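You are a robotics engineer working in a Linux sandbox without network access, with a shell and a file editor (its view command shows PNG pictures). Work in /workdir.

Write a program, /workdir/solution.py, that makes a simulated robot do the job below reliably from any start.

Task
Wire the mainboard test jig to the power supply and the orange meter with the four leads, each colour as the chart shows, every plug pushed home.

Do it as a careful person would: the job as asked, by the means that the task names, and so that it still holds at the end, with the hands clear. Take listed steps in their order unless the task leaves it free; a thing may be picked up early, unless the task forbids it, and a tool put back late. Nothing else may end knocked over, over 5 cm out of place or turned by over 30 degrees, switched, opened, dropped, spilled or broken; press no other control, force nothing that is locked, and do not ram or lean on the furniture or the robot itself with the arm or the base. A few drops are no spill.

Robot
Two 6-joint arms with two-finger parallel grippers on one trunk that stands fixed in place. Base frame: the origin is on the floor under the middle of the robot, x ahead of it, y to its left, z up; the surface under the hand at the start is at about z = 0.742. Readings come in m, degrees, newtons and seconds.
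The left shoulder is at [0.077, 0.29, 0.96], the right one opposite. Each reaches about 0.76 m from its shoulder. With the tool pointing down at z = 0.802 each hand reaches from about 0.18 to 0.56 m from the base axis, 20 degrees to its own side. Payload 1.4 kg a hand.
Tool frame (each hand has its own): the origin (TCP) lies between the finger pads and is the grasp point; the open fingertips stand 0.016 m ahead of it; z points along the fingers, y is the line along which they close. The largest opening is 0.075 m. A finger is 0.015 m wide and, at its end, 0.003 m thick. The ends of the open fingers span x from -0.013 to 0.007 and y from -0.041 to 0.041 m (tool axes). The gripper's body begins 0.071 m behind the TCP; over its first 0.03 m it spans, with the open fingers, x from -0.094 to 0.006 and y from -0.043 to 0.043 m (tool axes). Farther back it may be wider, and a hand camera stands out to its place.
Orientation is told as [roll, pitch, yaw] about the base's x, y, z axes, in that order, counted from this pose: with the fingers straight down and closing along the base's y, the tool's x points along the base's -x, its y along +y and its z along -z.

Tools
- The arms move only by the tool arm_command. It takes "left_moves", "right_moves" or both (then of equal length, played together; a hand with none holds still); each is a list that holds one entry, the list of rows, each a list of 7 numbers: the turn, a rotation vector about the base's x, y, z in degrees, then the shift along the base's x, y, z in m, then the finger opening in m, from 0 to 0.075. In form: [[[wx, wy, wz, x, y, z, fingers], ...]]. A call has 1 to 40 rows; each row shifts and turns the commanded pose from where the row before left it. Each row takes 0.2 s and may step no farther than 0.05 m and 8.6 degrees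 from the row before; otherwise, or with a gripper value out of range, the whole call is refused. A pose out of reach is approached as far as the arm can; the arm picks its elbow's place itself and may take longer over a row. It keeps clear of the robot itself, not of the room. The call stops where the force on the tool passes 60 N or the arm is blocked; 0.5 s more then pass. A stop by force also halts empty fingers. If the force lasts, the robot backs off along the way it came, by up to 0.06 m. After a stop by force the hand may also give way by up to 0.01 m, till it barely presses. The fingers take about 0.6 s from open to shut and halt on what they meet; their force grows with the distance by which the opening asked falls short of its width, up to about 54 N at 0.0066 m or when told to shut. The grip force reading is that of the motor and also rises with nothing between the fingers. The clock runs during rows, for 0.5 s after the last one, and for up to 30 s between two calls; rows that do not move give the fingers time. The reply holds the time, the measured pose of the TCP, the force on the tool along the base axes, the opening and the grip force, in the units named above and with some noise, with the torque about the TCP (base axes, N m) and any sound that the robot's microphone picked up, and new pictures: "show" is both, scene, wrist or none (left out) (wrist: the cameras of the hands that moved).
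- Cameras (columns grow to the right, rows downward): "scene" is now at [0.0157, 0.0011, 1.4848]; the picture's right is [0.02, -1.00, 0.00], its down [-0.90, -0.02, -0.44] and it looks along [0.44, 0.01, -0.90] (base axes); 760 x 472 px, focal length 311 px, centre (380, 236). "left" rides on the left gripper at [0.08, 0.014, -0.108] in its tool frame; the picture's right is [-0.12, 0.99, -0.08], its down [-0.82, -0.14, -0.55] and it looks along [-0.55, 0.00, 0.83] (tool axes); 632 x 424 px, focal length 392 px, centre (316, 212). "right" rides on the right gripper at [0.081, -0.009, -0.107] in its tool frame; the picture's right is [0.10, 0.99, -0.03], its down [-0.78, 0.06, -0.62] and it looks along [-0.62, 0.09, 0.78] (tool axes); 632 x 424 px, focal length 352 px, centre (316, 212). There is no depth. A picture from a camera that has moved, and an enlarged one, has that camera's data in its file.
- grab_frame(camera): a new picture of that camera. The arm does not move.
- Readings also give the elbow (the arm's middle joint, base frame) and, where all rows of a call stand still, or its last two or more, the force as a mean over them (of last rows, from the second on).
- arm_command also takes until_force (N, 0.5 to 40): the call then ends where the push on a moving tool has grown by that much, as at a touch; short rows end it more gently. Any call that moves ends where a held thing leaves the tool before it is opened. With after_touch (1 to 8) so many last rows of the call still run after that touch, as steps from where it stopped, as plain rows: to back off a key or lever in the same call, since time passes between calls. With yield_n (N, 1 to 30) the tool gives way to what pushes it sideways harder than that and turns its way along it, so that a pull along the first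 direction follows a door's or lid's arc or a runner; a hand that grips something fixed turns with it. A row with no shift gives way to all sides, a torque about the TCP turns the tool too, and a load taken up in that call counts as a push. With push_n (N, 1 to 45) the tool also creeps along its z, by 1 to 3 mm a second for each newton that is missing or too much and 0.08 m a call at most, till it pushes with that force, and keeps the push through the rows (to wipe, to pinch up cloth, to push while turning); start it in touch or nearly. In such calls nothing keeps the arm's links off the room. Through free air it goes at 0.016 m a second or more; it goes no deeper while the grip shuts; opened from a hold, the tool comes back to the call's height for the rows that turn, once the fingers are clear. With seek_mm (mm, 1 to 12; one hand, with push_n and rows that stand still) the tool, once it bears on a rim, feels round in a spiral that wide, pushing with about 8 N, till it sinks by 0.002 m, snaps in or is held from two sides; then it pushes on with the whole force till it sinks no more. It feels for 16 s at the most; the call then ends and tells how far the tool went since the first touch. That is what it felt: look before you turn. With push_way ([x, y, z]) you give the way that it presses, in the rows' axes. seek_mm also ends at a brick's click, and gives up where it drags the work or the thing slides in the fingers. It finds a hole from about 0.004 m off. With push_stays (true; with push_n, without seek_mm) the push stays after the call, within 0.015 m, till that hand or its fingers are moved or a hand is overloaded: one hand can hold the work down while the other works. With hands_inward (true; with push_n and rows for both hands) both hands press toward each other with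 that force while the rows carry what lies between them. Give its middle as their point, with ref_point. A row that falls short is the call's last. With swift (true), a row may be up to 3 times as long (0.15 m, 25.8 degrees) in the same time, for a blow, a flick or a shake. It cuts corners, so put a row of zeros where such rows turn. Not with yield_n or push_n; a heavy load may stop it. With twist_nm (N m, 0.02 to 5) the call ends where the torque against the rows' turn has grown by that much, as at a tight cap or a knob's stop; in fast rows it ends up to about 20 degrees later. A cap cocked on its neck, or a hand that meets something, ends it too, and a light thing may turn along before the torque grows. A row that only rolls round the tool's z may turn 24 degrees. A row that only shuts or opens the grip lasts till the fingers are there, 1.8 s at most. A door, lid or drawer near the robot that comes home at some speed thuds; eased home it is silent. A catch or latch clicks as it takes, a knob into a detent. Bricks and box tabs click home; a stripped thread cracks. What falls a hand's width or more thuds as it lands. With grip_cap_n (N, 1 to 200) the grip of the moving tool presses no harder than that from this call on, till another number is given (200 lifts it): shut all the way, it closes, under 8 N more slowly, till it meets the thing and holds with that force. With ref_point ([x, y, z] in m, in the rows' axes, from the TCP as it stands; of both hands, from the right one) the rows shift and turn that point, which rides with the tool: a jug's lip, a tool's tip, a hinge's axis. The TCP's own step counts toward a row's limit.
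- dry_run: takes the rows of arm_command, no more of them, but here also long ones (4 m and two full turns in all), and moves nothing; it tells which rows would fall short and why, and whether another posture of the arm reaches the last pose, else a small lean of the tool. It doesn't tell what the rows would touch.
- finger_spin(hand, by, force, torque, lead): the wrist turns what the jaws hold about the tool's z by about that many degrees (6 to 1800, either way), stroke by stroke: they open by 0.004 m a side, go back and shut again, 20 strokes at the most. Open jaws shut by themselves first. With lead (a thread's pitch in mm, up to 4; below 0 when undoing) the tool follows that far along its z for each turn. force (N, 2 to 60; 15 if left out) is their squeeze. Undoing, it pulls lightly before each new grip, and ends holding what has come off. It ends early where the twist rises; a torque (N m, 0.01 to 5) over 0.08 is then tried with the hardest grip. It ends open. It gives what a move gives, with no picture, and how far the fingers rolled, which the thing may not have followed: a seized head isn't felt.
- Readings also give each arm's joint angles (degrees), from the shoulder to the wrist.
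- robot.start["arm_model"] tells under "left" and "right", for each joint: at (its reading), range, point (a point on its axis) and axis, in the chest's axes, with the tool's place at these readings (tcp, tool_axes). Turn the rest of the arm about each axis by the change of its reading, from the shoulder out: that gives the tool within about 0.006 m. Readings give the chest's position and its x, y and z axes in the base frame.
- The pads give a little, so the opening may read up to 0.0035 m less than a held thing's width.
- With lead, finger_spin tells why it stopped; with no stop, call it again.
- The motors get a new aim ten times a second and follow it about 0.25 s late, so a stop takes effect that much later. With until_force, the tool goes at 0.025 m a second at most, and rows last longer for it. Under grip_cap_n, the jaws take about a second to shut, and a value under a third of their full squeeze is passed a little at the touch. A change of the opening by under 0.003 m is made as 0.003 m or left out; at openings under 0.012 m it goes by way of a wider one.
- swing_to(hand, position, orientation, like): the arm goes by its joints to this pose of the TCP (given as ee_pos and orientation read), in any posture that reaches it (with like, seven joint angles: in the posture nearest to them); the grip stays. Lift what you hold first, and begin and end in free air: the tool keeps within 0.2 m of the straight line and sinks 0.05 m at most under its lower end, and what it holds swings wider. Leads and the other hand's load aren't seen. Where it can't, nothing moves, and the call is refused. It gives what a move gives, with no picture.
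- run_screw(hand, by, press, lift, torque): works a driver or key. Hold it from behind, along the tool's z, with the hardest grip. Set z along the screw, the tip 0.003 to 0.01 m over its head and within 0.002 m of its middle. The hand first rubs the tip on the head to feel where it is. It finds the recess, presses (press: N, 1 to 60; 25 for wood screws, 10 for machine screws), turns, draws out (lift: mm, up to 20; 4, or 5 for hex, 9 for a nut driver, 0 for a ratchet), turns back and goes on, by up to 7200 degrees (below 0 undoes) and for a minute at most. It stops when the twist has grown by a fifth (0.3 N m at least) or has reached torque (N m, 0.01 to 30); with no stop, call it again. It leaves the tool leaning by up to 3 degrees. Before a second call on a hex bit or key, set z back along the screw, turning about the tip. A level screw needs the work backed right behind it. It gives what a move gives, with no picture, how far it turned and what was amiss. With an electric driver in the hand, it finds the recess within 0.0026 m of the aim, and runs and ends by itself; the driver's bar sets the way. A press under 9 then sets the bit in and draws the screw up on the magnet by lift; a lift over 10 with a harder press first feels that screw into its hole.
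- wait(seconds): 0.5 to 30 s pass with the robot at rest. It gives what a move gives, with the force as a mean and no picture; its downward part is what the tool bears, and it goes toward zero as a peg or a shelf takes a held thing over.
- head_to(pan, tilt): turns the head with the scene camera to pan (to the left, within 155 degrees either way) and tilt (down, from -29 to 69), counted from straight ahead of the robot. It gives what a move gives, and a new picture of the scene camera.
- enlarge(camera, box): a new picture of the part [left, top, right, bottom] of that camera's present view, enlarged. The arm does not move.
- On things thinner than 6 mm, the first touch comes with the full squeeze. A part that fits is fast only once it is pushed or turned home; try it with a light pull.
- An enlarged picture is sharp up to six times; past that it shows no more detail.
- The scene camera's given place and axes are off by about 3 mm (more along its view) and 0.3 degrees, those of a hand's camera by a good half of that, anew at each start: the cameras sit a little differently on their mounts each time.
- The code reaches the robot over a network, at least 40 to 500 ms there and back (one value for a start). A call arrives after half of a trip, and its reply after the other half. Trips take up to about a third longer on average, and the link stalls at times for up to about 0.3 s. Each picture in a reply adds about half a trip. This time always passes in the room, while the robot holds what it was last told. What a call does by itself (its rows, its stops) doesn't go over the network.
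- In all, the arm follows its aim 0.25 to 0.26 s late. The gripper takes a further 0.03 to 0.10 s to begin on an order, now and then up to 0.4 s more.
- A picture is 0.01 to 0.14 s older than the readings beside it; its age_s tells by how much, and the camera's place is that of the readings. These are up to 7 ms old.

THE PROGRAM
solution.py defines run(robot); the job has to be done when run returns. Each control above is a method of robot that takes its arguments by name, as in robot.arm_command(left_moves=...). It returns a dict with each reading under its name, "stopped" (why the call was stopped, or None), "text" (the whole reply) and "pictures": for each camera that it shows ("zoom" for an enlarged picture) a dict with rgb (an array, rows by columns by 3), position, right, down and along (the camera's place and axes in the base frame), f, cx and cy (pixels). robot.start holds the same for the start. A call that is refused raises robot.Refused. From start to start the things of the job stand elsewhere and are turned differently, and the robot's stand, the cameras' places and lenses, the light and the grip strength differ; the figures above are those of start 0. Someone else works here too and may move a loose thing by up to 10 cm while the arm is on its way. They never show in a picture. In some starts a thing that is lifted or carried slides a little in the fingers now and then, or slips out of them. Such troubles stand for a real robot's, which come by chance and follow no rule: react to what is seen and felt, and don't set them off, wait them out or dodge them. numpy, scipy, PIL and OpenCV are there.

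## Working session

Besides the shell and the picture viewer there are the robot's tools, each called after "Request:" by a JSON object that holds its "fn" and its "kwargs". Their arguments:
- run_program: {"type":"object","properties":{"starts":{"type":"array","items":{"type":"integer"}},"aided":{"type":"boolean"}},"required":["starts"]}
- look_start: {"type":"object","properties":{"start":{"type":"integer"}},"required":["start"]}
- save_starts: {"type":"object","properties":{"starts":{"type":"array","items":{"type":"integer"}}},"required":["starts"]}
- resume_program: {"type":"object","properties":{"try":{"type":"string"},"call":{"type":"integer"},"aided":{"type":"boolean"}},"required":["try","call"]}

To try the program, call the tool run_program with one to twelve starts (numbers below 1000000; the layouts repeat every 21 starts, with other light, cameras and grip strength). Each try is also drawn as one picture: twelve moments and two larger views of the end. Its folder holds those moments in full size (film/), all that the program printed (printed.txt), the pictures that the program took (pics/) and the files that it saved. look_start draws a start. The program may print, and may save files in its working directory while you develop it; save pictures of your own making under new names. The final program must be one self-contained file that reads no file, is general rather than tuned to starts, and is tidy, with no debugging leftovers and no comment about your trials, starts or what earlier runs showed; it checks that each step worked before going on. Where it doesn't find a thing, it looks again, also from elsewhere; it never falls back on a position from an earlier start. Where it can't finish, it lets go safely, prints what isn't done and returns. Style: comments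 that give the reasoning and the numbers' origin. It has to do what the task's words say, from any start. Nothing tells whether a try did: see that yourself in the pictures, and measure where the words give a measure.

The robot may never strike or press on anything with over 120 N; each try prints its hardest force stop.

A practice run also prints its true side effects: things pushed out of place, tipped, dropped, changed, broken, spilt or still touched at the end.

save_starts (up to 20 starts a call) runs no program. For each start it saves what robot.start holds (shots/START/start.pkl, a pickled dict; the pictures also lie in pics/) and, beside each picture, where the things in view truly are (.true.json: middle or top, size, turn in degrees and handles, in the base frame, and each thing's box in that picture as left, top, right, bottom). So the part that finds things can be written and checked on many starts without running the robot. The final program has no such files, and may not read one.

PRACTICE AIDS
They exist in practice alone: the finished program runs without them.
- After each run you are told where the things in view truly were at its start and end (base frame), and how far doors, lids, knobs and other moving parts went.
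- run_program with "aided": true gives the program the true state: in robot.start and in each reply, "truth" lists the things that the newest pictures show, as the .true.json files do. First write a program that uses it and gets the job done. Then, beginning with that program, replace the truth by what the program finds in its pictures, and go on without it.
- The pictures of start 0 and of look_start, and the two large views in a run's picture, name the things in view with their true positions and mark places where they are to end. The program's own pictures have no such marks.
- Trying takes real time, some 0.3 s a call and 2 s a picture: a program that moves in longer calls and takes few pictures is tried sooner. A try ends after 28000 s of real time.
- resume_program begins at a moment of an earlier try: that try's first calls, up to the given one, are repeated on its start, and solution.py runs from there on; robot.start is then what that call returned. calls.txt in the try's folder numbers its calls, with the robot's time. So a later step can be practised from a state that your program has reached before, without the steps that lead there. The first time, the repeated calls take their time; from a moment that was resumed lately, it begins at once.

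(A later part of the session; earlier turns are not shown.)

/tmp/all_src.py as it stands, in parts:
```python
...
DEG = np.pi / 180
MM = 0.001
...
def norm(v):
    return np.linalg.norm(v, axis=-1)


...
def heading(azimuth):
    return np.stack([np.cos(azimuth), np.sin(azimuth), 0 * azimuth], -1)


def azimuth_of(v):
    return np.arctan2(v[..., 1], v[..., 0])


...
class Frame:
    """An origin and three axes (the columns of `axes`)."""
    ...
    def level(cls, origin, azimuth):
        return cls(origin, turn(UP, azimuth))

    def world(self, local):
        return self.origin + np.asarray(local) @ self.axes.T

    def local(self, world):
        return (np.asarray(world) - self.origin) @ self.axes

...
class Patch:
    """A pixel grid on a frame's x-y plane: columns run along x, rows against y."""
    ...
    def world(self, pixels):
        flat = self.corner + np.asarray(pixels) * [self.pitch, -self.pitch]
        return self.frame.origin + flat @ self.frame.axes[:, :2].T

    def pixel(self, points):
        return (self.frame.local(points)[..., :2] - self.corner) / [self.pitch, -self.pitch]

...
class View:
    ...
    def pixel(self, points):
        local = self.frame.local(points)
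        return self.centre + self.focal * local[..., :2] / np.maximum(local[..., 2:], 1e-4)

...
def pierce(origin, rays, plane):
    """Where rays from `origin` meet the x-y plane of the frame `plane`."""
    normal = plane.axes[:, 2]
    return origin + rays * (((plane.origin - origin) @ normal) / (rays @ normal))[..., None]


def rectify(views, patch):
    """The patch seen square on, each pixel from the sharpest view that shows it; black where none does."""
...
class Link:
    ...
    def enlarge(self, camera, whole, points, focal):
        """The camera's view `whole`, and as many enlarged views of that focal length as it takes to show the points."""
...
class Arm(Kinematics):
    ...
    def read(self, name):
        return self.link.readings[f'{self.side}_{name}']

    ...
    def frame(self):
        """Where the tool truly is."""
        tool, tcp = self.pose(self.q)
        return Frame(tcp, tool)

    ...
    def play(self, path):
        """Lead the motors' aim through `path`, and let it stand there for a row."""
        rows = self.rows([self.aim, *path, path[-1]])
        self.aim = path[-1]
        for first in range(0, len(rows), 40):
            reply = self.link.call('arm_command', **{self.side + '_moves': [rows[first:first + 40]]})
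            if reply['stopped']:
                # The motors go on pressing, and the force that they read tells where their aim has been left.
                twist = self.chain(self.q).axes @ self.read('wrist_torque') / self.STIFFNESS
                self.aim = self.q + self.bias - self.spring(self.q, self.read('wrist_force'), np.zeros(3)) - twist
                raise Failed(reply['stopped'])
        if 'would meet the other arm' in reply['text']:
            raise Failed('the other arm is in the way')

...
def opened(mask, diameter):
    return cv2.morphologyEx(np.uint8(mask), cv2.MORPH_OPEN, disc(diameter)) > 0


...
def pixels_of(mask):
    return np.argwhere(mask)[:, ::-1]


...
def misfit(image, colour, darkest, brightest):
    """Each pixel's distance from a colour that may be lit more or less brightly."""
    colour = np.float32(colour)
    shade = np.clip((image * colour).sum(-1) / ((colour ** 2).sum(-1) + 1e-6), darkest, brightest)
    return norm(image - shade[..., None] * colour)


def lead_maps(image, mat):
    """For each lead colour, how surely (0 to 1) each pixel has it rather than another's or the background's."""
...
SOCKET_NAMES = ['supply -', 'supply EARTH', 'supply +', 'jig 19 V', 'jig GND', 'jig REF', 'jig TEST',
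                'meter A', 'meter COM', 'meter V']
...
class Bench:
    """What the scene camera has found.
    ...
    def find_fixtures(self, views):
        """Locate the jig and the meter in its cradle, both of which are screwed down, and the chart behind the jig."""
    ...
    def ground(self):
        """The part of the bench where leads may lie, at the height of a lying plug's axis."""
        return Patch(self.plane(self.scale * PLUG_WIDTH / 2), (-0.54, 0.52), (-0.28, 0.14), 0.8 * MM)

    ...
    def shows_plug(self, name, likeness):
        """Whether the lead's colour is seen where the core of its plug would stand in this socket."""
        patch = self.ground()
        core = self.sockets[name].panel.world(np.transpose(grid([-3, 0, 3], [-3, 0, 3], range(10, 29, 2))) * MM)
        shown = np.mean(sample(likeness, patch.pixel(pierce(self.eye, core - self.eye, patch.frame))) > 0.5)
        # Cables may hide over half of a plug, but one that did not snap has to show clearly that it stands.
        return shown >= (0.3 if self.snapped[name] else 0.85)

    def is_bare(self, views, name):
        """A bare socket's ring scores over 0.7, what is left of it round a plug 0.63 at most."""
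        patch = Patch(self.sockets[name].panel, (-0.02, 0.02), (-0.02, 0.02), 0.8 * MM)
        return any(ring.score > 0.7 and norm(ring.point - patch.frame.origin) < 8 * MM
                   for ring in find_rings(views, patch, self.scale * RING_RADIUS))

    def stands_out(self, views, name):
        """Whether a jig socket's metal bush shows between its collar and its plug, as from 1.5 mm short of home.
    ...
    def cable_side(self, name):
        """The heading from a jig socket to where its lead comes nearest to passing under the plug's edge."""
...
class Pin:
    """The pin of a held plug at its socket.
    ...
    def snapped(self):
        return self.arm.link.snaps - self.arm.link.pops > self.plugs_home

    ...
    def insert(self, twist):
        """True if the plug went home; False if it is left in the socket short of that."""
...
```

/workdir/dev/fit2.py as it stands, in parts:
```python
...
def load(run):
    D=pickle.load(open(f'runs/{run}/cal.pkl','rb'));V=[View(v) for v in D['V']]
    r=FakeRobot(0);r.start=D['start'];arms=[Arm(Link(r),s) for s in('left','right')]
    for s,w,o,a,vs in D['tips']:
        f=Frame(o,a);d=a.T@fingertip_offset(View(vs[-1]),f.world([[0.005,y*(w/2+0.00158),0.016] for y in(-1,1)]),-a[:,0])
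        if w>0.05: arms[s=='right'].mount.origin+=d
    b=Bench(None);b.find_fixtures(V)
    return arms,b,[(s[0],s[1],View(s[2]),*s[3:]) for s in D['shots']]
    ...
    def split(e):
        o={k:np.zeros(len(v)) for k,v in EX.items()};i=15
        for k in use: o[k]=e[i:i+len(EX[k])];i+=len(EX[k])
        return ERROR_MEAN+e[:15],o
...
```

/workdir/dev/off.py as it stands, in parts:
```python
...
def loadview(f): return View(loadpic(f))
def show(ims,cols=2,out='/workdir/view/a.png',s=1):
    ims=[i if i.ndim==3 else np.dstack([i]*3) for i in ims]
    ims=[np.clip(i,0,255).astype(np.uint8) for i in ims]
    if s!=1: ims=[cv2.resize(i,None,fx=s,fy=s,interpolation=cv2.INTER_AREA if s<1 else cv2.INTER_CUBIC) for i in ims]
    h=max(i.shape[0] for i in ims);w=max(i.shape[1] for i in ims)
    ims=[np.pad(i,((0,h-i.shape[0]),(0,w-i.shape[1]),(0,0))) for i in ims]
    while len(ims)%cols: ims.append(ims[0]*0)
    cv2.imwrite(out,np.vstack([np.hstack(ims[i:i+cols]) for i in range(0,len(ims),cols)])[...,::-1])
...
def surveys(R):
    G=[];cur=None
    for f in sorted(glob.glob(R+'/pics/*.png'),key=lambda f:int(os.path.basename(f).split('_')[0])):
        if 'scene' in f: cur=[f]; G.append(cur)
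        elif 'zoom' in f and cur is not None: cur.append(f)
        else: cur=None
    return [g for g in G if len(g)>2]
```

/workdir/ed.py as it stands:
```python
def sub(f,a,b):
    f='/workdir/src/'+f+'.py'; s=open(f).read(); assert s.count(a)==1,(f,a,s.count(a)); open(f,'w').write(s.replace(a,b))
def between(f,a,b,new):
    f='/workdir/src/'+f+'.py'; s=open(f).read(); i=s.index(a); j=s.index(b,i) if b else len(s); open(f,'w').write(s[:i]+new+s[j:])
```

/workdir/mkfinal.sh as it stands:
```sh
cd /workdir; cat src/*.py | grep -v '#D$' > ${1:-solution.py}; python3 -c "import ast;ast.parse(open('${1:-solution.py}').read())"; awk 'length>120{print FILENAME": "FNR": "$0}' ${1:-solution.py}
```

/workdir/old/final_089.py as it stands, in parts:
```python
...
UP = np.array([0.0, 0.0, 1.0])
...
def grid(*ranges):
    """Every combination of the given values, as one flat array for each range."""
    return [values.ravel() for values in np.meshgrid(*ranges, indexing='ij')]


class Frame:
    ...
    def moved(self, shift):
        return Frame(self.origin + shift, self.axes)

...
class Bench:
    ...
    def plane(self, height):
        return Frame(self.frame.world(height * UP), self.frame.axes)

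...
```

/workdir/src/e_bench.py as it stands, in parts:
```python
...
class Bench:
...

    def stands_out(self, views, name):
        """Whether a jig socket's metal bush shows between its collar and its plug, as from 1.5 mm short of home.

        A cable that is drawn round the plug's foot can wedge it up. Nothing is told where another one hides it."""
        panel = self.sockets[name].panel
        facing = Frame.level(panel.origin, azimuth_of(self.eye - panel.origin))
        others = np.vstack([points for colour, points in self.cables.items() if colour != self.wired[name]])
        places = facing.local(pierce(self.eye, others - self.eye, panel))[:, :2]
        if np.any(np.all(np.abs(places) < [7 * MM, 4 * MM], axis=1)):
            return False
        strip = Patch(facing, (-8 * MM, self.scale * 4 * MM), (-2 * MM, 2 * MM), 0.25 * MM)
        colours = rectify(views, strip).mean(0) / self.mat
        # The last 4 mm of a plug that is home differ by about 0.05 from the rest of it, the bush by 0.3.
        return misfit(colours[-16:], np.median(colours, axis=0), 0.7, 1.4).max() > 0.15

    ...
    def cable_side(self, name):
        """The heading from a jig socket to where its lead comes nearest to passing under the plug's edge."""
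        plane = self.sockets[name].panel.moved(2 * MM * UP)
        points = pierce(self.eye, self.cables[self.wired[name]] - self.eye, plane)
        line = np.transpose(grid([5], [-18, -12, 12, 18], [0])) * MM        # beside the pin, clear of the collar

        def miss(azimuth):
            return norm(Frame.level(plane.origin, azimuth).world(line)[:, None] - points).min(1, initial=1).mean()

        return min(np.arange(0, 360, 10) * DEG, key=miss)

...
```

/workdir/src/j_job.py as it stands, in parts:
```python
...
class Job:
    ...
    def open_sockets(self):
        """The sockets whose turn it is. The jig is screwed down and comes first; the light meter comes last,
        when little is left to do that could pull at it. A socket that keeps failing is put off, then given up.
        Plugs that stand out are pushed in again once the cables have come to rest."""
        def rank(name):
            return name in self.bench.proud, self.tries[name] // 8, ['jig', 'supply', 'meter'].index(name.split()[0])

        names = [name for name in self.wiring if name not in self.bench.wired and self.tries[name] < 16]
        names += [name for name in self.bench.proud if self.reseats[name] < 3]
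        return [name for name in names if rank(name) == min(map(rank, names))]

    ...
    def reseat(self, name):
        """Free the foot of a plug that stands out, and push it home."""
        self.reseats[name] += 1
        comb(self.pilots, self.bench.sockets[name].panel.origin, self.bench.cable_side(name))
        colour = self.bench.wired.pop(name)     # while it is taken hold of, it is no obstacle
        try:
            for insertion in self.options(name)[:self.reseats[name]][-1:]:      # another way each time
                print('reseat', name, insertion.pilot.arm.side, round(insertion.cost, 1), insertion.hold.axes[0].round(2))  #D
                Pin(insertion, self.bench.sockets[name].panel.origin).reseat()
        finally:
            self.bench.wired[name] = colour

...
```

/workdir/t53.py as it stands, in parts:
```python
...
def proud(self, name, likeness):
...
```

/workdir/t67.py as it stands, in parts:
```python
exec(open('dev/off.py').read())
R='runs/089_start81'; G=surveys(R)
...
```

View /workdir/view/a.png

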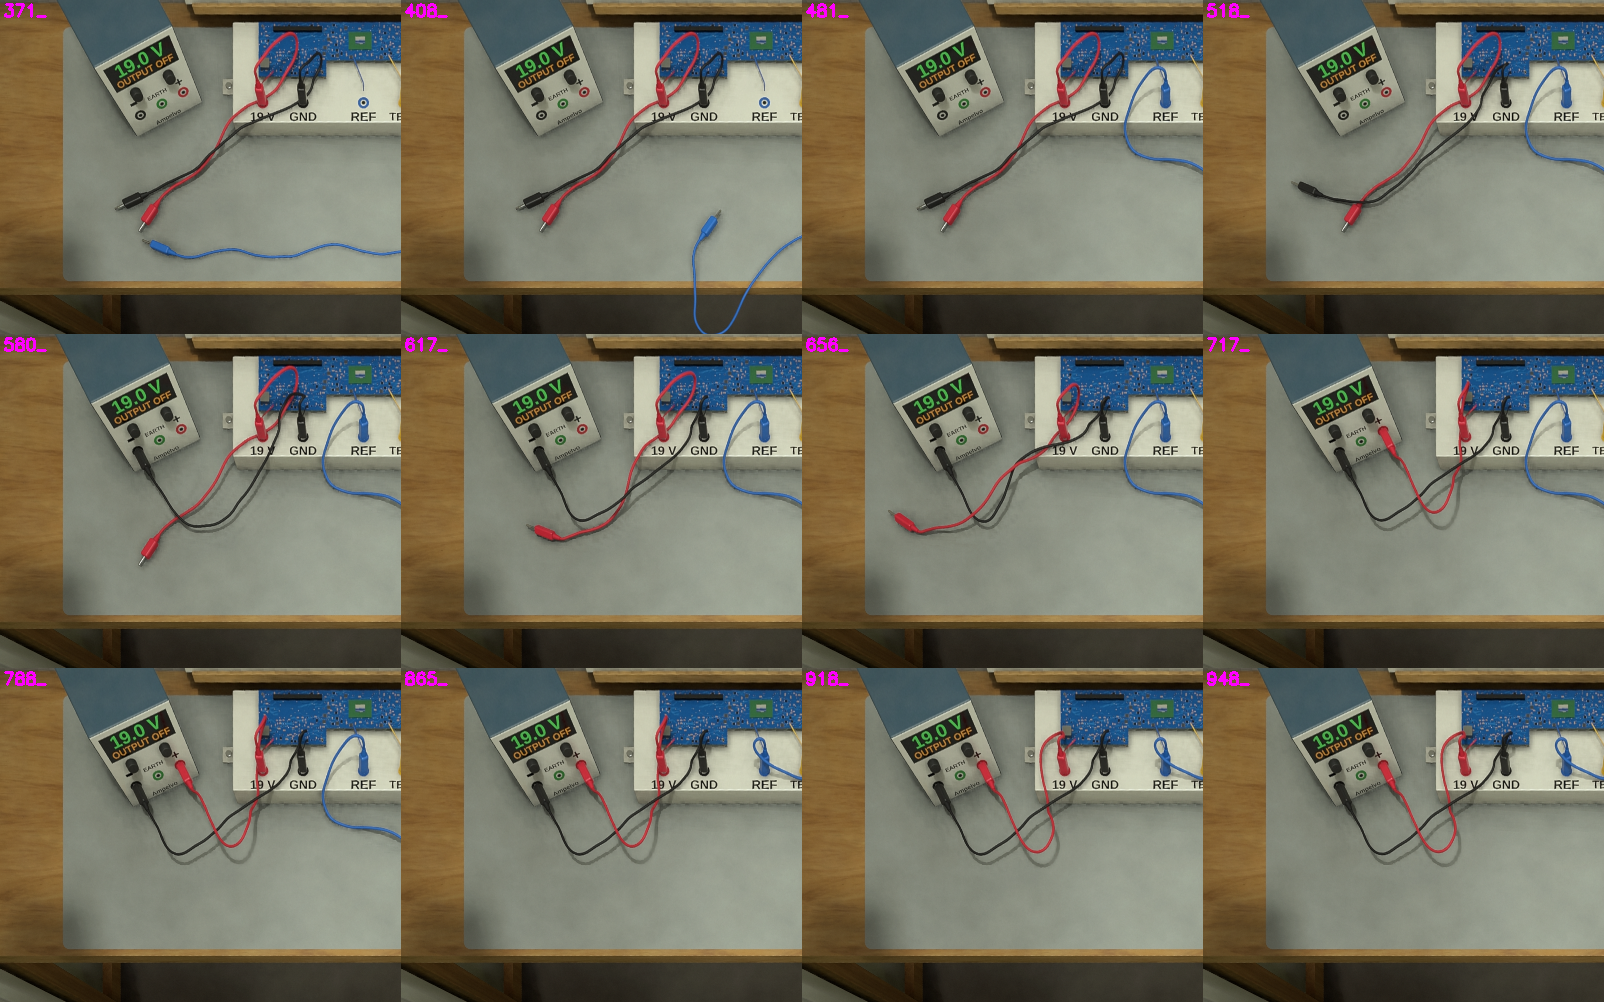

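```bash
cd /workdir && cat > t68.py <<'E'
exec(open('dev/off.py').read())
from multiprocessing import Pool
W=dict(zip(SOCKET_NAMES[3:7],['red','black','blue','yellow']))
def one(a):
    run,n,z=a.split(':'); R='runs/%s_start%s'%(run,n); G=surveys(R)
    b=Bench(None); b.height=int(z)*MM-6*MM; b.find_fixtures([loadview(f) for f in G[0]]); out=[]
    for g in G[3:]:
        V=[loadview(f) for f in g]; b.eye=V[0].frame.origin
        b.mat=np.median(rectify(V,Patch(b.frame,(-0.3,0.3),(-0.2,-0.06),3*MM)),axis=(0,1)); patch=b.ground()
        L=lead_maps(rectify(V,patch),b.mat); cables={c:patch.world(pixels_of(opened(l>0.5,3))) for c,l in L.items()}
        for name,c in W.items():
            b.snapped[name]=True
            if not b.shows_plug(name,L[c]) or b.is_bare(V,name): continue
            panel=b.sockets[name].panel; facing=Frame.level(panel.origin,azimuth_of(b.eye-panel.origin))
            others=np.vstack([p for k,p in cables.items() if k!=c]); pl=facing.local(pierce(b.eye,others-b.eye,panel))[:,:2]/MM
            pl=pl[norm(pl)<20]
            col=rectify(V,Patch(facing,(-8*MM,b.scale*4*MM),(-2*MM,2*MM),0.25*MM)).mean(0)/b.mat
            ch=misfit(col[-16:],np.median(col,axis=0),0.7,1.4).max()
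            f2=Frame.level(panel.origin,azimuth_of(b.eye-panel.origin)+90*DEG)
            im=rectify(V,Patch(f2,(-0.016,0.016),(-0.012,0.022),0.25*MM))
            out.append(dict(run=run,n=n,at=int(os.path.basename(g[0]).split('_')[0]),name=name,places=pl,change=ch,im=np.uint8(np.clip(im,0,255)),last=g is G[-1],mat=b.mat,scale=b.scale))
    return out
A=['085:'+a for a in '52:747 53:737 54:740 56:744 58:746 59:746 60:756 61:754 62:741 74:737 75:740 57:747'.split()]+['089:'+a for a in '76:741 77:744 78:747 79:746 80:746 81:756 82:754 83:741 95:737 96:740 97:741 99:747'.split()]
with Pool(4) as P: D=sum(P.map(one,A),[])
pickle.dump(D,open('/tmp/feet.pkl','wb'))
print(len(D))
E
time python3 t68.py; cat > t69.py <<'E'
exec(open('dev/off.py').read())
D=pickle.load(open('/tmp/feet.pkl','rb'))
def hid(d,x0=-7,x1=7,y=4):
    p=d['places']; return bool(np.any((p[:,0]>x0)&(p[:,0]<x1)&(abs(p[:,1])<y)))
print('hidden',sum(hid(d) for d in D),'last hidden',[(d['n'],d['name']) for d in D if d['last'] and hid(d)])
print('narrow',sum(hid(d,-2,6,3) for d in D),'last hidden',[(d['n'],d['name']) for d in D if d['last'] and hid(d,-2,6,3)])
ims=[]
for d in D:
    if d['change']>0.11:
        im=d['im'].copy(); cv2.putText(im,'%s@%d %.2f'%(d['n'],d['at'],d['change']),(1,11),0,0.42,(255,0,255),1); cv2.putText(im,'H'*hid(d)+'h'*hid(d,-2,6,3),(1,130),0,0.5,(0,160,0),2); ims.append(im)
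print(len(ims)); show(ims,12)
E
python3 t69.py; sed -n '545,625p' runs/089_start81/calls.txt | tr '\n' ';' | sed 's/arm_command/A/g'; ls runs/089_start81/film
```

```text
899
hidden 70 last hidden [('56', 'jig 19 V'), ('60', 'jig GND'), ('60', 'jig TEST'), ('75', 'jig 19 V'), ('77', 'jig 19 V'), ('77', 'jig TEST'), ('80', 'jig 19 V'), ('83', 'jig 19 V'), ('96', 'jig 19 V'), ('99', 'jig 19 V')]
narrow 52 last hidden [('56', 'jig 19 V'), ('60', 'jig GND'), ('60', 'jig TEST'), ('77', 'jig 19 V'), ('77', 'jig TEST'), ('80', 'jig 19 V'), ('99', 'jig 19 V')]
77
545 1188.3 s A;546 1189.6 s A;547 1190.9 s A;548 1192.3 s A;549 1194.0 s A;550 1195.7 s A;551 1198.1 s A;552 1203.9 s A;553 1206.2 s A;554 1207.5 s A;555 1208.9 s A;556 1210.2 s A;557 1211.6 s A;558 1212.9 s A;559 1214.2 s A;560 1215.6 s A;561 1216.9 s A;562 1218.3 s A;563 1219.8 s A;564 1221.5 s A;565 1224.1 s A;566 1231.5 s A;567 1232.9 s head_to;568 1233.6 s enlarge;569 1234.2 s enlarge;570 1234.9 s enlarge;571 1235.5 s enlarge;572 1236.2 s enlarge;573 1236.8 s enlarge;574 1247.2 s A;575 1249.5 s A;576 1250.9 s A;577 1252.2 s A;578 1253.5 s A;579 1254.9 s A;580 1256.2 s A;581 1257.6 s A;582 1258.9 s A;583 1260.2 s A;584 1261.6 s A;585 1263.1 s A;586 1264.6 s A;587 1267.0 s A;588 1268.2 s A;589 1269.6 s A;590 1272.9 s A;591 1276.7 s A;592 1279.0 s A;593 1280.3 s A;594 1281.7 s A;595 1283.0 s A;596 1284.3 s A;597 1285.7 s A;598 1287.0 s A;599 1288.4 s A;600 1289.7 s A;601 1291.2 s A;602 1293.0 s A;603 1295.3 s A;604 1300.3 s A;605 1301.7 s head_to;606 1302.4 s enlarge;607 1303.0 s enlarge;608 1303.7 s enlarge;609 1304.3 s enlarge;610 1305.0 s enlarge;611 1305.6 s enlarge;612 1314.8 s A;613 1317.5 s A;614 1318.9 s A;615 1320.2 s A;616 1321.5 s A;617 1322.9 s A;618 1324.2 s A;619 1325.5 s A;620 1326.9 s A;621 1328.2 s A;622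 1329.5 s A;623 1330.9 s A;624 1332.4 s A;625 1334.2 s A;00_0s.png
01_73s.png
02_132s.png
03_289s.png
04_536s.png
05_719s.png
06_919s.png
07_1042s.png
08_1300s.png
09_1621s.png
10_1764s.png
11_1843s.png
real	2m49.743s
user	5m26.254s
sys	0m7.402s
```

View /workdir/view/a.png

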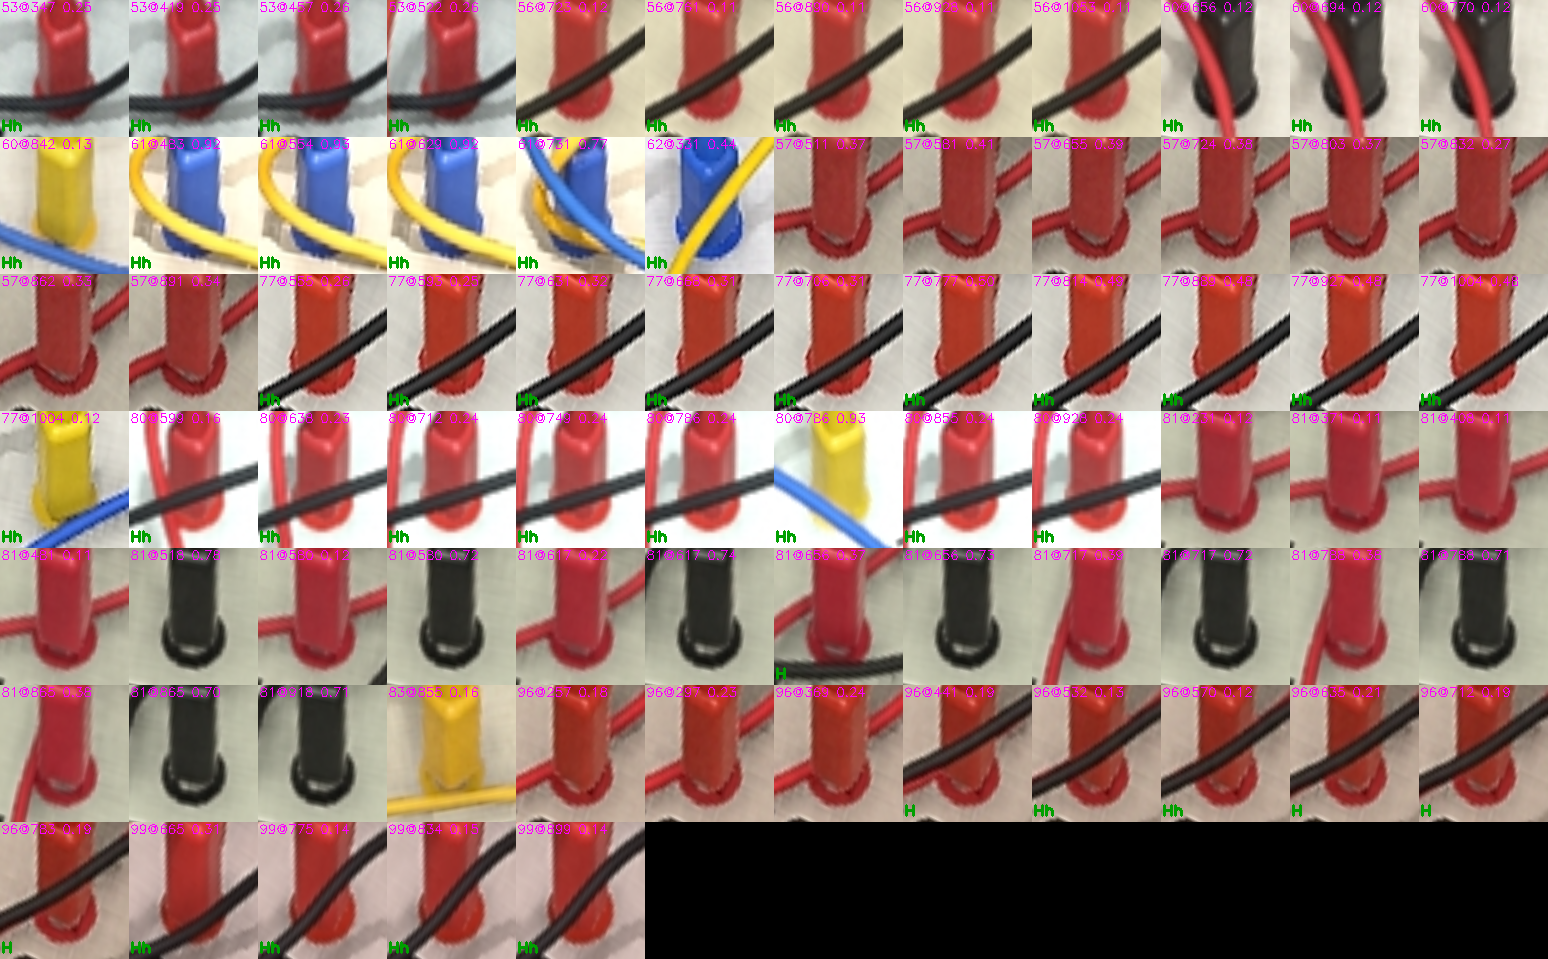

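```bash
cd /workdir && sed -n '500,546p' runs/089_start81/calls.txt | tr '\n' ';' | sed 's/arm_command/A/g'; cat > solution.py <<'E'
def run(robot):
    print(robot.start['text'])
    robot.grab_frame(camera='left')
    robot.head_to(pan=35, tilt=52)
    robot.enlarge(camera='scene', box=[250,155,510,317])
E
grep -n "def press" -B2 -A32 src/*.py | cut -d- -f3- | head -120
```

```text
500 1098.7 s A;501 1100.0 s A;502 1101.3 s A;503 1102.7 s A;504 1104.0 s A;505 1105.3 s A;506 1106.7 s A;507 1108.0 s A;508 1109.3 s A;509 1110.7 s A;510 1112.0 s A;511 1113.4 s A;512 1114.7 s A;513 1116.0 s A;514 1117.4 s A;515 1118.7 s A;516 1120.1 s A;517 1121.4 s A;518 1122.7 s A;519 1124.7 s A;520 1128.5 s A;521 1132.0 s A;522 1135.6 s A;523 1139.2 s A;524 1142.7 s A;525 1146.5 s A;526 1147.8 s A;527 1149.4 s A;528 1152.1 s A;529 1154.9 s A;530 1162.0 s A;531 1163.5 s head_to;532 1164.1 s enlarge;533 1164.8 s enlarge;534 1165.4 s enlarge;535 1166.1 s enlarge;536 1166.7 s enlarge;537 1167.3 s enlarge;538 1177.9 s A;539 1180.2 s A;540 1181.6 s A;541 1182.9 s A;542 1184.2 s A;543 1185.6 s A;544 1186.9 s A;545 1188.3 s A;546 1189.6 s A;        return np.cross(axes, tcp + tool @ at - joints) @ force / self.STIFFNESS

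src/c_arm.py:132:    def press(self, frames, force=np.zeros(3), at=np.zeros(3)):
        """After `approach`, lead the tool through poses while it presses with that force."""
        self.play([q + self.bias + self.spring(q, force, at) for q in map(self.reach, frames)])

    def grip(self, opening):
        """Move only the fingers; returns the opening that they have come to."""
        self.opening = opening
        self.play([self.aim])
        return self.read('grip_width')



        return -np.array(self.arm.read('wrist_force')) @ self.hole.axes

src/i_skill.py:272:    def press(self, place, force=np.zeros(3), rolls=(0,)):
        self.arm.press([self.pose(place, roll) for roll in rolls], self.hole.axes @ force, self.tip)
        print('    press', np.round(place, 1), '%g' % round(force[0], 1), '%g' % round(norm(force[1:]), 1), self.place().round(1), (np.array(self.arm.read('wrist_force')) @ self.hole.axes).round(0))  #D
        return self.place()

    def snapped(self):
        return self.arm.link.snaps - self.arm.link.pops > self.plugs_home

    def land(self, lane, along):
        """Set the tip on the panel, which is where it stays behind its aim and a light push gets it no farther.

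        It comes from high enough up that the joints' friction, worth up to 8 mm, is all taken up on the way."""
        self.arm.press([self.pose([depth, lane, along]) for depth in (self.CLEAR, -15)])
        self.arm.approach([self.pose([depth, lane, along]) for depth in (-12, -9, -6.5)])
        for depth in range(-4, 15, 2):
            tip = self.press([depth, lane, along])[0]
            overdue = self.level and depth > self.surface + 3       # the supply may give way to less than can be felt
            if overdue or (depth > tip + 2.5 and self.press([tip, lane, along], TOUCH)[0] < tip + 1.5):
                if not self.expected[0] < tip < self.expected[1]:
                    break
                self.surface, self.expected = tip, (tip - 4, tip + 4)
                return
        self.press([self.CLEAR, lane, along])
        raise Failed('the pin did not meet the panel where it should, so the plug or the panel has shifted')

    def nudge(self):
        """A light, straight push that sinks a tip which is on the hole's bevel; returns how deep it then is."""
        return self.press(self.place(), 4 * INWARD, (6, -6, 0))[0] - self.surface

    def sweep(self, lane, along):
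        """Slide the tip over the panel; True if it seems to be caught.

        The tip slides the way the fingers point, which drives a caught pin in rather than out."""
```

Request:
{"fn": "resume_program", "kwargs": {"try": "089_start81", "call": 588}}

```text
start 81: the program ran to its end; ended at 1272 s after 3 calls; force stops 1, the hardest at 60 N; side effects: rig red lead b is still touched; picture: runs/090_start81/film.png
truly, at the start (base frame, m): red patch lead middle [0.498, 0.075, 0.752]; red banana plug middle [0.486, 0.308, 0.756], turned -18.0 degrees; red banana plug middle [0.531, -0.159, 0.756], turned -3.0 degrees; yellow patch lead middle [0.449, -0.116, 0.752]; yellow banana plug middle [0.473, 0.098, 0.756], turned -25.0 degrees; yellow banana plug middle [0.456, -0.336, 0.756], turned -31.0 degrees; black patch lead middle [0.382, 0.072, 0.755]; black banana plug middle [0.387, 0.296, 0.756], turned -27.0 degrees; black banana plug middle [0.397, -0.16, 0.756], turned -5.0 degrees; blue patch lead middle [0.38, 0.082, 0.753]; blue banana plug middle [0.348, 0.306, 0.756], turned -25.0 degrees; blue banana plug middle [0.413, -0.148, 0.756], turned 4.0 degrees; small power supply middle [0.599, 0.344, 0.813], turned -58.0 degrees
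truly, at the end (base frame, m): red patch lead middle [0.524, 0.189, 0.789]; red banana plug middle [0.557, 0.164, 0.788], turned 91.0 degrees; red banana plug middle [0.422, 0.342, 0.757], turned -18.0 degrees; yellow patch lead middle [0.464, -0.143, 0.793]; yellow banana plug middle [0.571, -0.041, 0.786], turned 54.0 degrees; yellow banana plug middle [0.481, -0.324, 0.756], turned -136.0 degrees; black patch lead middle [0.507, 0.189, 0.792]; black banana plug middle [0.561, 0.105, 0.788], turned 95.0 degrees; black banana plug middle [0.515, 0.338, 0.783], turned -59.0 degrees; blue patch lead middle [0.497, -0.023, 0.773]; blue banana plug middle [0.567, 0.018, 0.786], turned 118.0 degrees; blue banana plug middle [0.397, -0.211, 0.756], turned -59.0 degrees; small power supply middle [0.596, 0.346, 0.813], turned -59.0 degrees
time: 1268.2
left_ee_pos: [0.4121, 0.3441, 0.7769]
left_orientation: [-29.5, 1.0, 68.1]
left_wrist_force: [3.1, -0.5, 4.1]
left_mean force: [-10.4, 6.61, 26.42]
left_wrist_torque: [0.05, 0.04, 0.02]
left_grip_width: 0.0119
left_grip_force: 15.7
left_joint angles: [-21.9, 27.5, 0.0, 130.5, 0.4, 69.4, 50.5]
left_elbow: [0.1919, 0.3531, 1.194]
right_ee_pos: [0.2764, -0.2975, 1.2523]
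right_orientation: [1.1, -60.6, -1.6]
right_wrist_force: [-0.7, 0.1, -0.6]
right_mean force: [-0.29, 0.56, -1.09]
right_wrist_torque: [-0.01, 0.02, -0.01]
right_grip_width: 0.0187
right_grip_force: 0.1
right_joint angles: [1.8, -27.8, 0.0, 73.1, 74.1, 91.9, 1.7]
right_elbow: [-0.0429, -0.3031, 1.1939]
left joints allow a turn about the tool's z of: [180.0, -60.0]
chest position: [-0.0001, 0.0001, 0.9599]
chest axes: [[1.0, 0.0, 0.0], [0.0, 1.0, 0.0], [0.0, 0.0, 1.0]]
head pan, tilt: [-0.1, 58.1]
stops so far: 1, the hardest at 60 N
stopped in row 1 (left hand): the force on the tool passed its limit at 60 N (the readings are from after the stop); the commanded pose is now the measured one
```

```bash
cd /workdir && cp old/final_089.py solution.py && python3 - <<'E'
s=open('t68.py').read()
s=s.replace("out.append(dict(run=run,","plane=panel.moved(2*MM*UP); own=plane.local(pierce(b.eye,cables[c]-b.eye,plane)); own=own[norm(own)<0.04]\n            out.append(dict(own=own,run=run,")
s=s.replace("(-0.016,0.016),(-0.012,0.022),0.25*MM","(-0.022,0.022),(-0.02,0.024),0.34*MM")
open('t68.py','w').write(s)
E
python3 t68.py; cat > t70.py <<'E'
exec(open('dev/off.py').read())
D=pickle.load(open('/tmp/feet.pkl','rb'))
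line = np.transpose(grid([5], [-18, -12, 12, 18], [0])) * MM
for d in D:
    d['miss']=min(norm(Frame.level(np.zeros(3),a).world(line)[:,None]-d['own']).min(1,initial=1).mean() for a in np.arange(0,360,10)*DEG)/MM
print(np.histogram([d['miss'] for d in D],np.arange(0,8,0.5)))
ims=[];seen=set()
for d in sorted(D,key=lambda d:d['miss']):
    k=(d['n'],d['name'],round(d['miss']*1.5))
    if d['miss']<3.6 and k not in seen:
        seen.add(k); im=d['im'].copy(); cv2.putText(im,'%s@%d %.1f'%(d['n'],d['at'],d['miss']),(1,11),0,0.42,(255,0,255),1); ims.append(im)
print(len(ims)); show(ims[:96],12)
E
python3 t70.py
```

```text
899
(array([ 92,  58, 160,  34,  17,  15, 145, 351,  24,   2,   0,   0,   1,   0,   0]), array([0. , 0.5, 1. , 1.5, 2. , 2.5, 3. , 3.5, 4. , 4.5, 5. , 5.5, 6. , 6.5, 7. , 7.5]))
122
```

View /workdir/view/a.png

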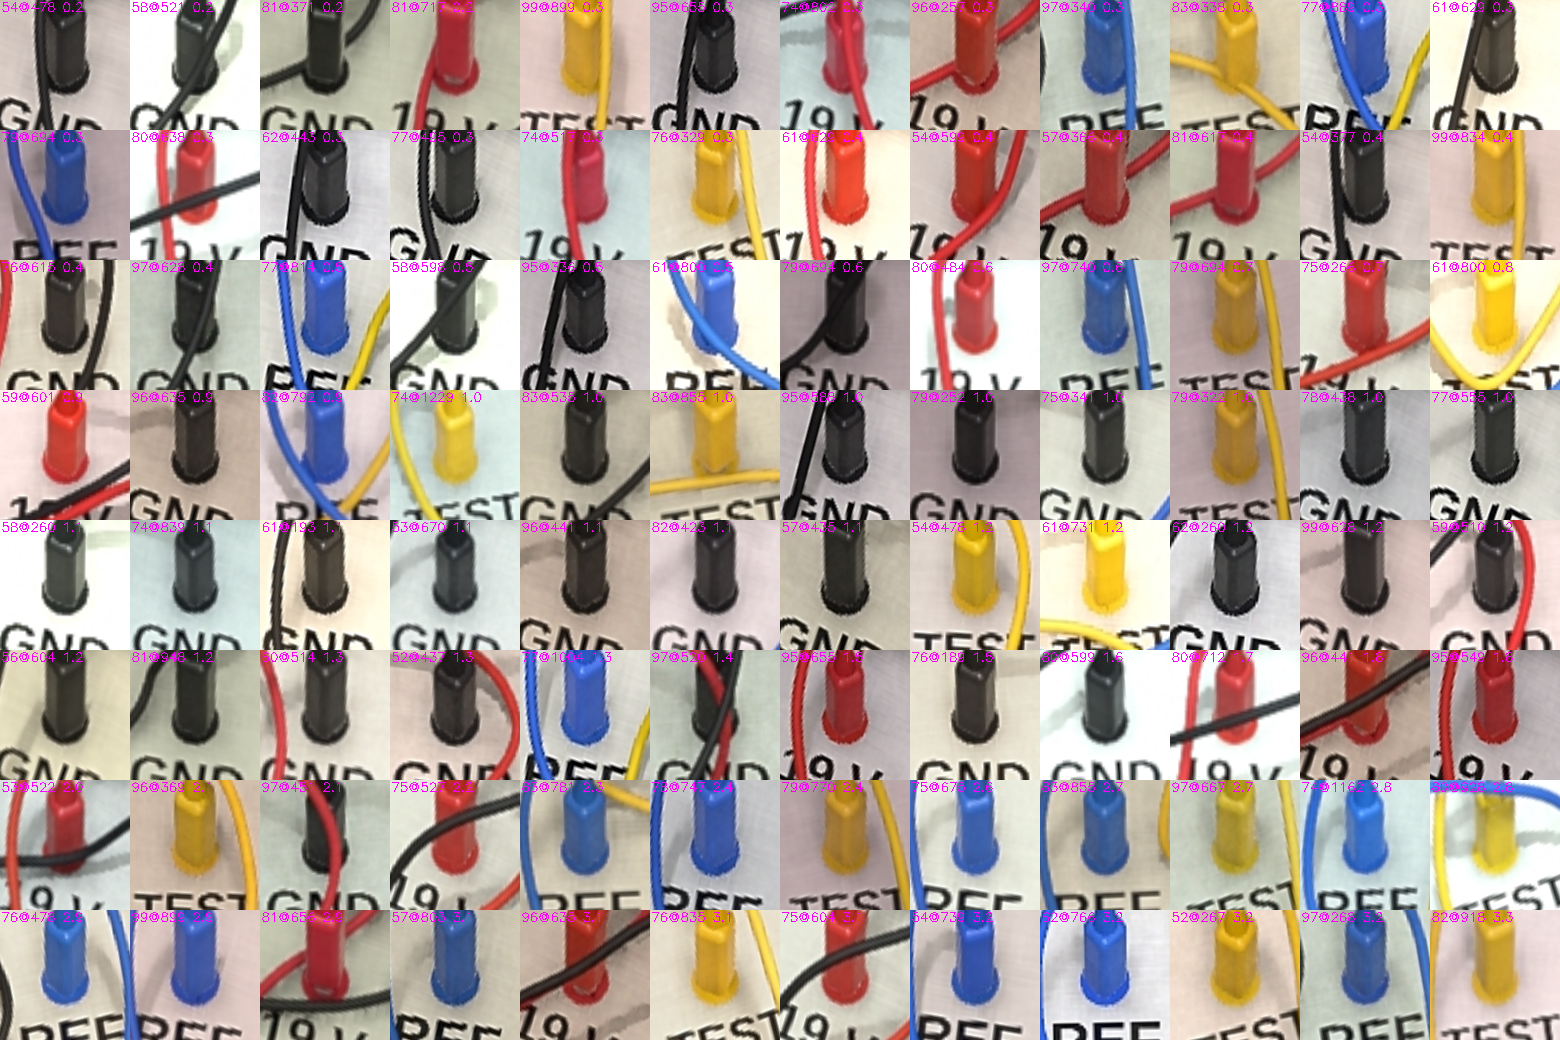

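```bash
cd /workdir && grep -ln "def stands_out" src/*.py && python3 - <<'E'
import sys,glob,os
sys.path.insert(0,'/workdir')
from ed import *
B=[os.path.basename(f)[:-3] for f in glob.glob('src/*.py') if 'def stands_out' in open(f).read()][0]
sub(B,'''        A cable that is drawn round the plug's foot can wedge it up. Nothing is told where another one hides it."""''',
'''        A pull on the lead can lift the plug that far, and so can a cable that is drawn round its foot."""''')
sub(B,'''        if np.any(np.all(np.abs(places) < [7 * MM, 4 * MM], axis=1)):
            return False
''','''        if np.any(np.all(np.abs(places / MM - [2, 0]) < [4, 3], axis=1)):       # where the bush would show
            return name in self.proud       # another cable hides it, so what was last known still holds
''')
sub(B,'''        """The heading from a jig socket to where its lead comes nearest to passing under the plug's edge."""''',
'''        """The heading from a jig socket to where a cable comes nearest to passing under the plug's edge.

        The plug's own counts for a little more, since another one may only hide that."""''')
sub(B,'''        points = pierce(self.eye, self.cables[self.wired[name]] - self.eye, plane)
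        line =''','''        cables = [(pierce(self.eye, points - self.eye, plane), 0.5 * MM * (colour != self.wired[name]))
                  for colour, points in self.cables.items()]
        line =''')
sub(B,'''            return norm(Frame.level(plane.origin, azimuth).world(line)[:, None] - points).min(1, initial=1).mean()
''','''            spots = Frame.level(plane.origin, azimuth).world(line)[:, None]
            return np.min([norm(spots - points).min(1, initial=1) + extra for points, extra in cables], axis=0).mean()
''')
sub('j_job','''        Plugs that stand out are pushed in again once the cables have come to rest."""
        def rank(name):
            return name in self.bench.proud, self.tries[name] // 8, ['jig', 'supply', 'meter'].index(name.split()[0])
''','''        A plug that stands out is pushed in at once, before more cables arch over it, and if need be again when
        they have all come to rest."""
        def rank(name):
            when = 0 if name not in self.bench.proud else 1 if self.reseats[name] else -1
            return when, self.tries[name] // 8, ['jig', 'supply', 'meter'].index(name.split()[0])
''')
sub('j_job',"if self.reseats[name] < 3]","if self.reseats[name] < 4]")
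sub('j_job','''                Pin(insertion, self.bench.sockets[name].panel.origin).reseat()
''','''                Pin(insertion, self.bench.sockets[name].panel.origin).reseat()
                self.bench.proud.remove(name)       # unless the next survey shows otherwise
''')
E
grep -n "def reseat" -A16 src/j_job.py; grep -n "self.unseen, self.proud" src/*.py; cat > t71.py <<'E'
exec(open('dev/off.py').read())
W=dict(zip(SOCKET_NAMES[3:7],['red','black','blue','yellow']))
ims=[]
for run,n,z,name,ats in [('089',96,740,'jig 19 V',(257,369,441,532,570,635,712,783)),('089',81,756,'jig 19 V',(617,656,717,865)),('089',81,756,'jig GND',(518,580,918)),('085',57,747,'jig 19 V',(511,803,891))]:
    G=surveys('runs/%s_start%s'%(run,n)); b=Bench(None); b.height=z*MM-6*MM; b.find_fixtures([loadview(f) for f in G[0]]); b.wired=W
    for g in G:
        at=int(os.path.basename(g[0]).split('_')[0])
        if at not in ats: continue
        V=[loadview(f) for f in g]; b.eye=V[0].frame.origin
        b.mat=np.median(rectify(V,Patch(b.frame,(-0.3,0.3),(-0.2,-0.06),3*MM)),axis=(0,1)); patch=b.ground()
        b.cables={c:patch.world(pixels_of(opened(l>0.5,3))) for c,l in lead_maps(rectify(V,patch),b.mat).items()}
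        b.proud=[name]*bool(b.stands_out(V,name)); a=b.cable_side(name)
        P=Patch(b.sockets[name].panel,(-0.035,0.035),(-0.03,0.04),0.3*MM); im=np.uint8(np.clip(rectify(V,P),0,255)).copy(); o=P.frame.origin
        cv2.arrowedLine(im,tuple(P.pixel(o).astype(int)),tuple(P.pixel(o+0.025*heading(a)).astype(int)),(0,200,0),2)
        cv2.putText(im,'%d@%d %s'%(n,at,bool(b.proud)),(2,14),0,0.5,(255,0,255),2); ims.append(im)
show(ims,6)
E
python3 t71.py
```

```text
src/e_bench.py
280:    def reseat(self, name):
281-        """Free the foot of a plug that stands out, and push it home."""
282-        self.reseats[name] += 1
283-        comb(self.pilots, self.bench.sockets[name].panel.origin, self.bench.cable_side(name))
284-        colour = self.bench.wired.pop(name)     # while it is taken hold of, it is no obstacle
285-        try:
286-            for insertion in self.options(name)[:self.reseats[name]][-1:]:      # another way each time
287-                print('reseat', name, insertion.pilot.arm.side, round(insertion.cost, 1), insertion.hold.axes[0].round(2))  #D
288-                Pin(insertion, self.bench.sockets[name].panel.origin).reseat()
289-                self.bench.proud.remove(name)       # unless the next survey shows otherwise
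290-        finally:
291-            self.bench.wired[name] = colour
292-
293-    def put_down(self, pilot):
294-        """Lay what the hand holds on free ground nearby."""
295-        if pilot.arm.grip(0) < CABLE_READS[0]:
296-            pilot.hold = None
src/e_bench.py:41:        self.unseen, self.proud = [], []        # the sockets whose plugs did not show, or stood out, when last surveyed
```

View /workdir/view/a.png

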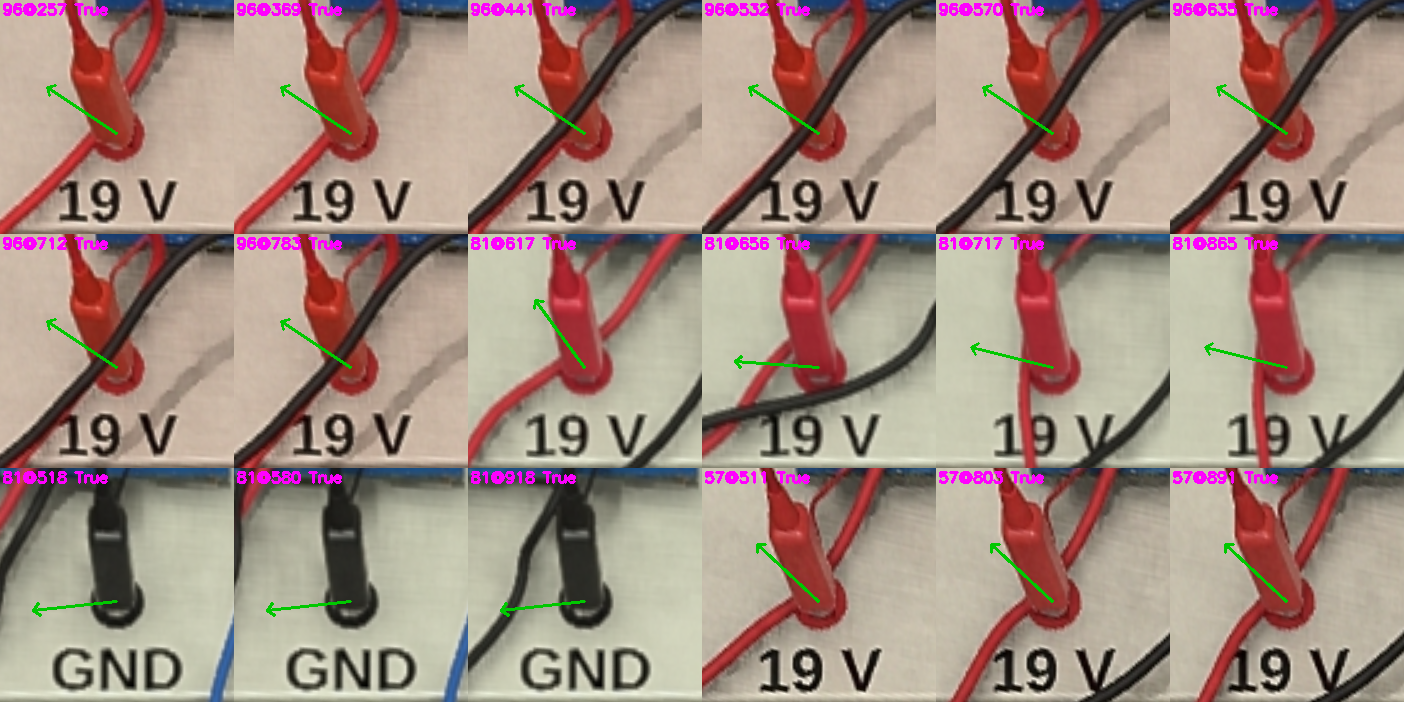

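```bash
cd /workdir && python3 - <<'E'
import sys
sys.path.insert(0,'/workdir')
from ed import *
sub('e_bench',"        self.unseen, self.proud = [], []        # the sockets whose plugs did not show, or stood out, when last surveyed","        self.unseen, self.proud = [], []        # the sockets whose plugs did not show, or are known to stand out")
E
bash mkfinal.sh; python3 -m pyflakes solution.py 2>/dev/null; diff old/final_089.py solution.py; cp -r src old/src_091; cp solution.py old/final_091.py
```

```text
634c634
<         self.unseen, self.proud = [], []        # the sockets whose plugs did not show, or stood out, when last surveyed
---
>         self.unseen, self.proud = [], []        # the sockets whose plugs did not show, or are known to stand out
842c842
<         A cable that is drawn round the plug's foot can wedge it up. Nothing is told where another one hides it."""
---
>         A pull on the lead can lift the plug that far, and so can a cable that is drawn round its foot."""
847,848c847,848
<         if np.any(np.all(np.abs(places) < [7 * MM, 4 * MM], axis=1)):
<             return False
---
>         if np.any(np.all(np.abs(places / MM - [2, 0]) < [4, 3], axis=1)):       # where the bush would show
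>             return name in self.proud       # another cable hides it, so what was last known still holds
906c906,908
<         """The heading from a jig socket to where its lead comes nearest to passing under the plug's edge."""
---
>         """The heading from a jig socket to where a cable comes nearest to passing under the plug's edge.
> 
>         The plug's own counts for a little more, since another one may only hide that."""
908c910,911
<         points = pierce(self.eye, self.cables[self.wired[name]] - self.eye, plane)
---
>         cables = [(pierce(self.eye, points - self.eye, plane), 0.5 * MM * (colour != self.wired[name]))
>                   for colour, points in self.cables.items()]
912c915,916
<             return norm(Frame.level(plane.origin, azimuth).world(line)[:, None] - points).min(1, initial=1).mean()
---
>             spots = Frame.level(plane.origin, azimuth).world(line)[:, None]
>             return np.min([norm(spots - points).min(1, initial=1) + extra for points, extra in cables], axis=0).mean()
1799c1803,1804
<         Plugs that stand out are pushed in again once the cables have come to rest."""
---
>         A plug that stands out is pushed in at once, before more cables arch over it, and if need be again when
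>         they have all come to rest."""
1801c1806,1807
<             return name in self.bench.proud, self.tries[name] // 8, ['jig', 'supply', 'meter'].index(name.split()[0])
---
>             when = 0 if name not in self.bench.proud else 1 if self.reseats[name] else -1
>             return when, self.tries[name] // 8, ['jig', 'supply', 'meter'].index(name.split()[0])
1804c1810
<         names += [name for name in self.bench.proud if self.reseats[name] < 3]
---
>         names += [name for name in self.bench.proud if self.reseats[name] < 4]
2020a2027
>                 self.bench.proud.remove(name)       # unless the next survey shows otherwise
```

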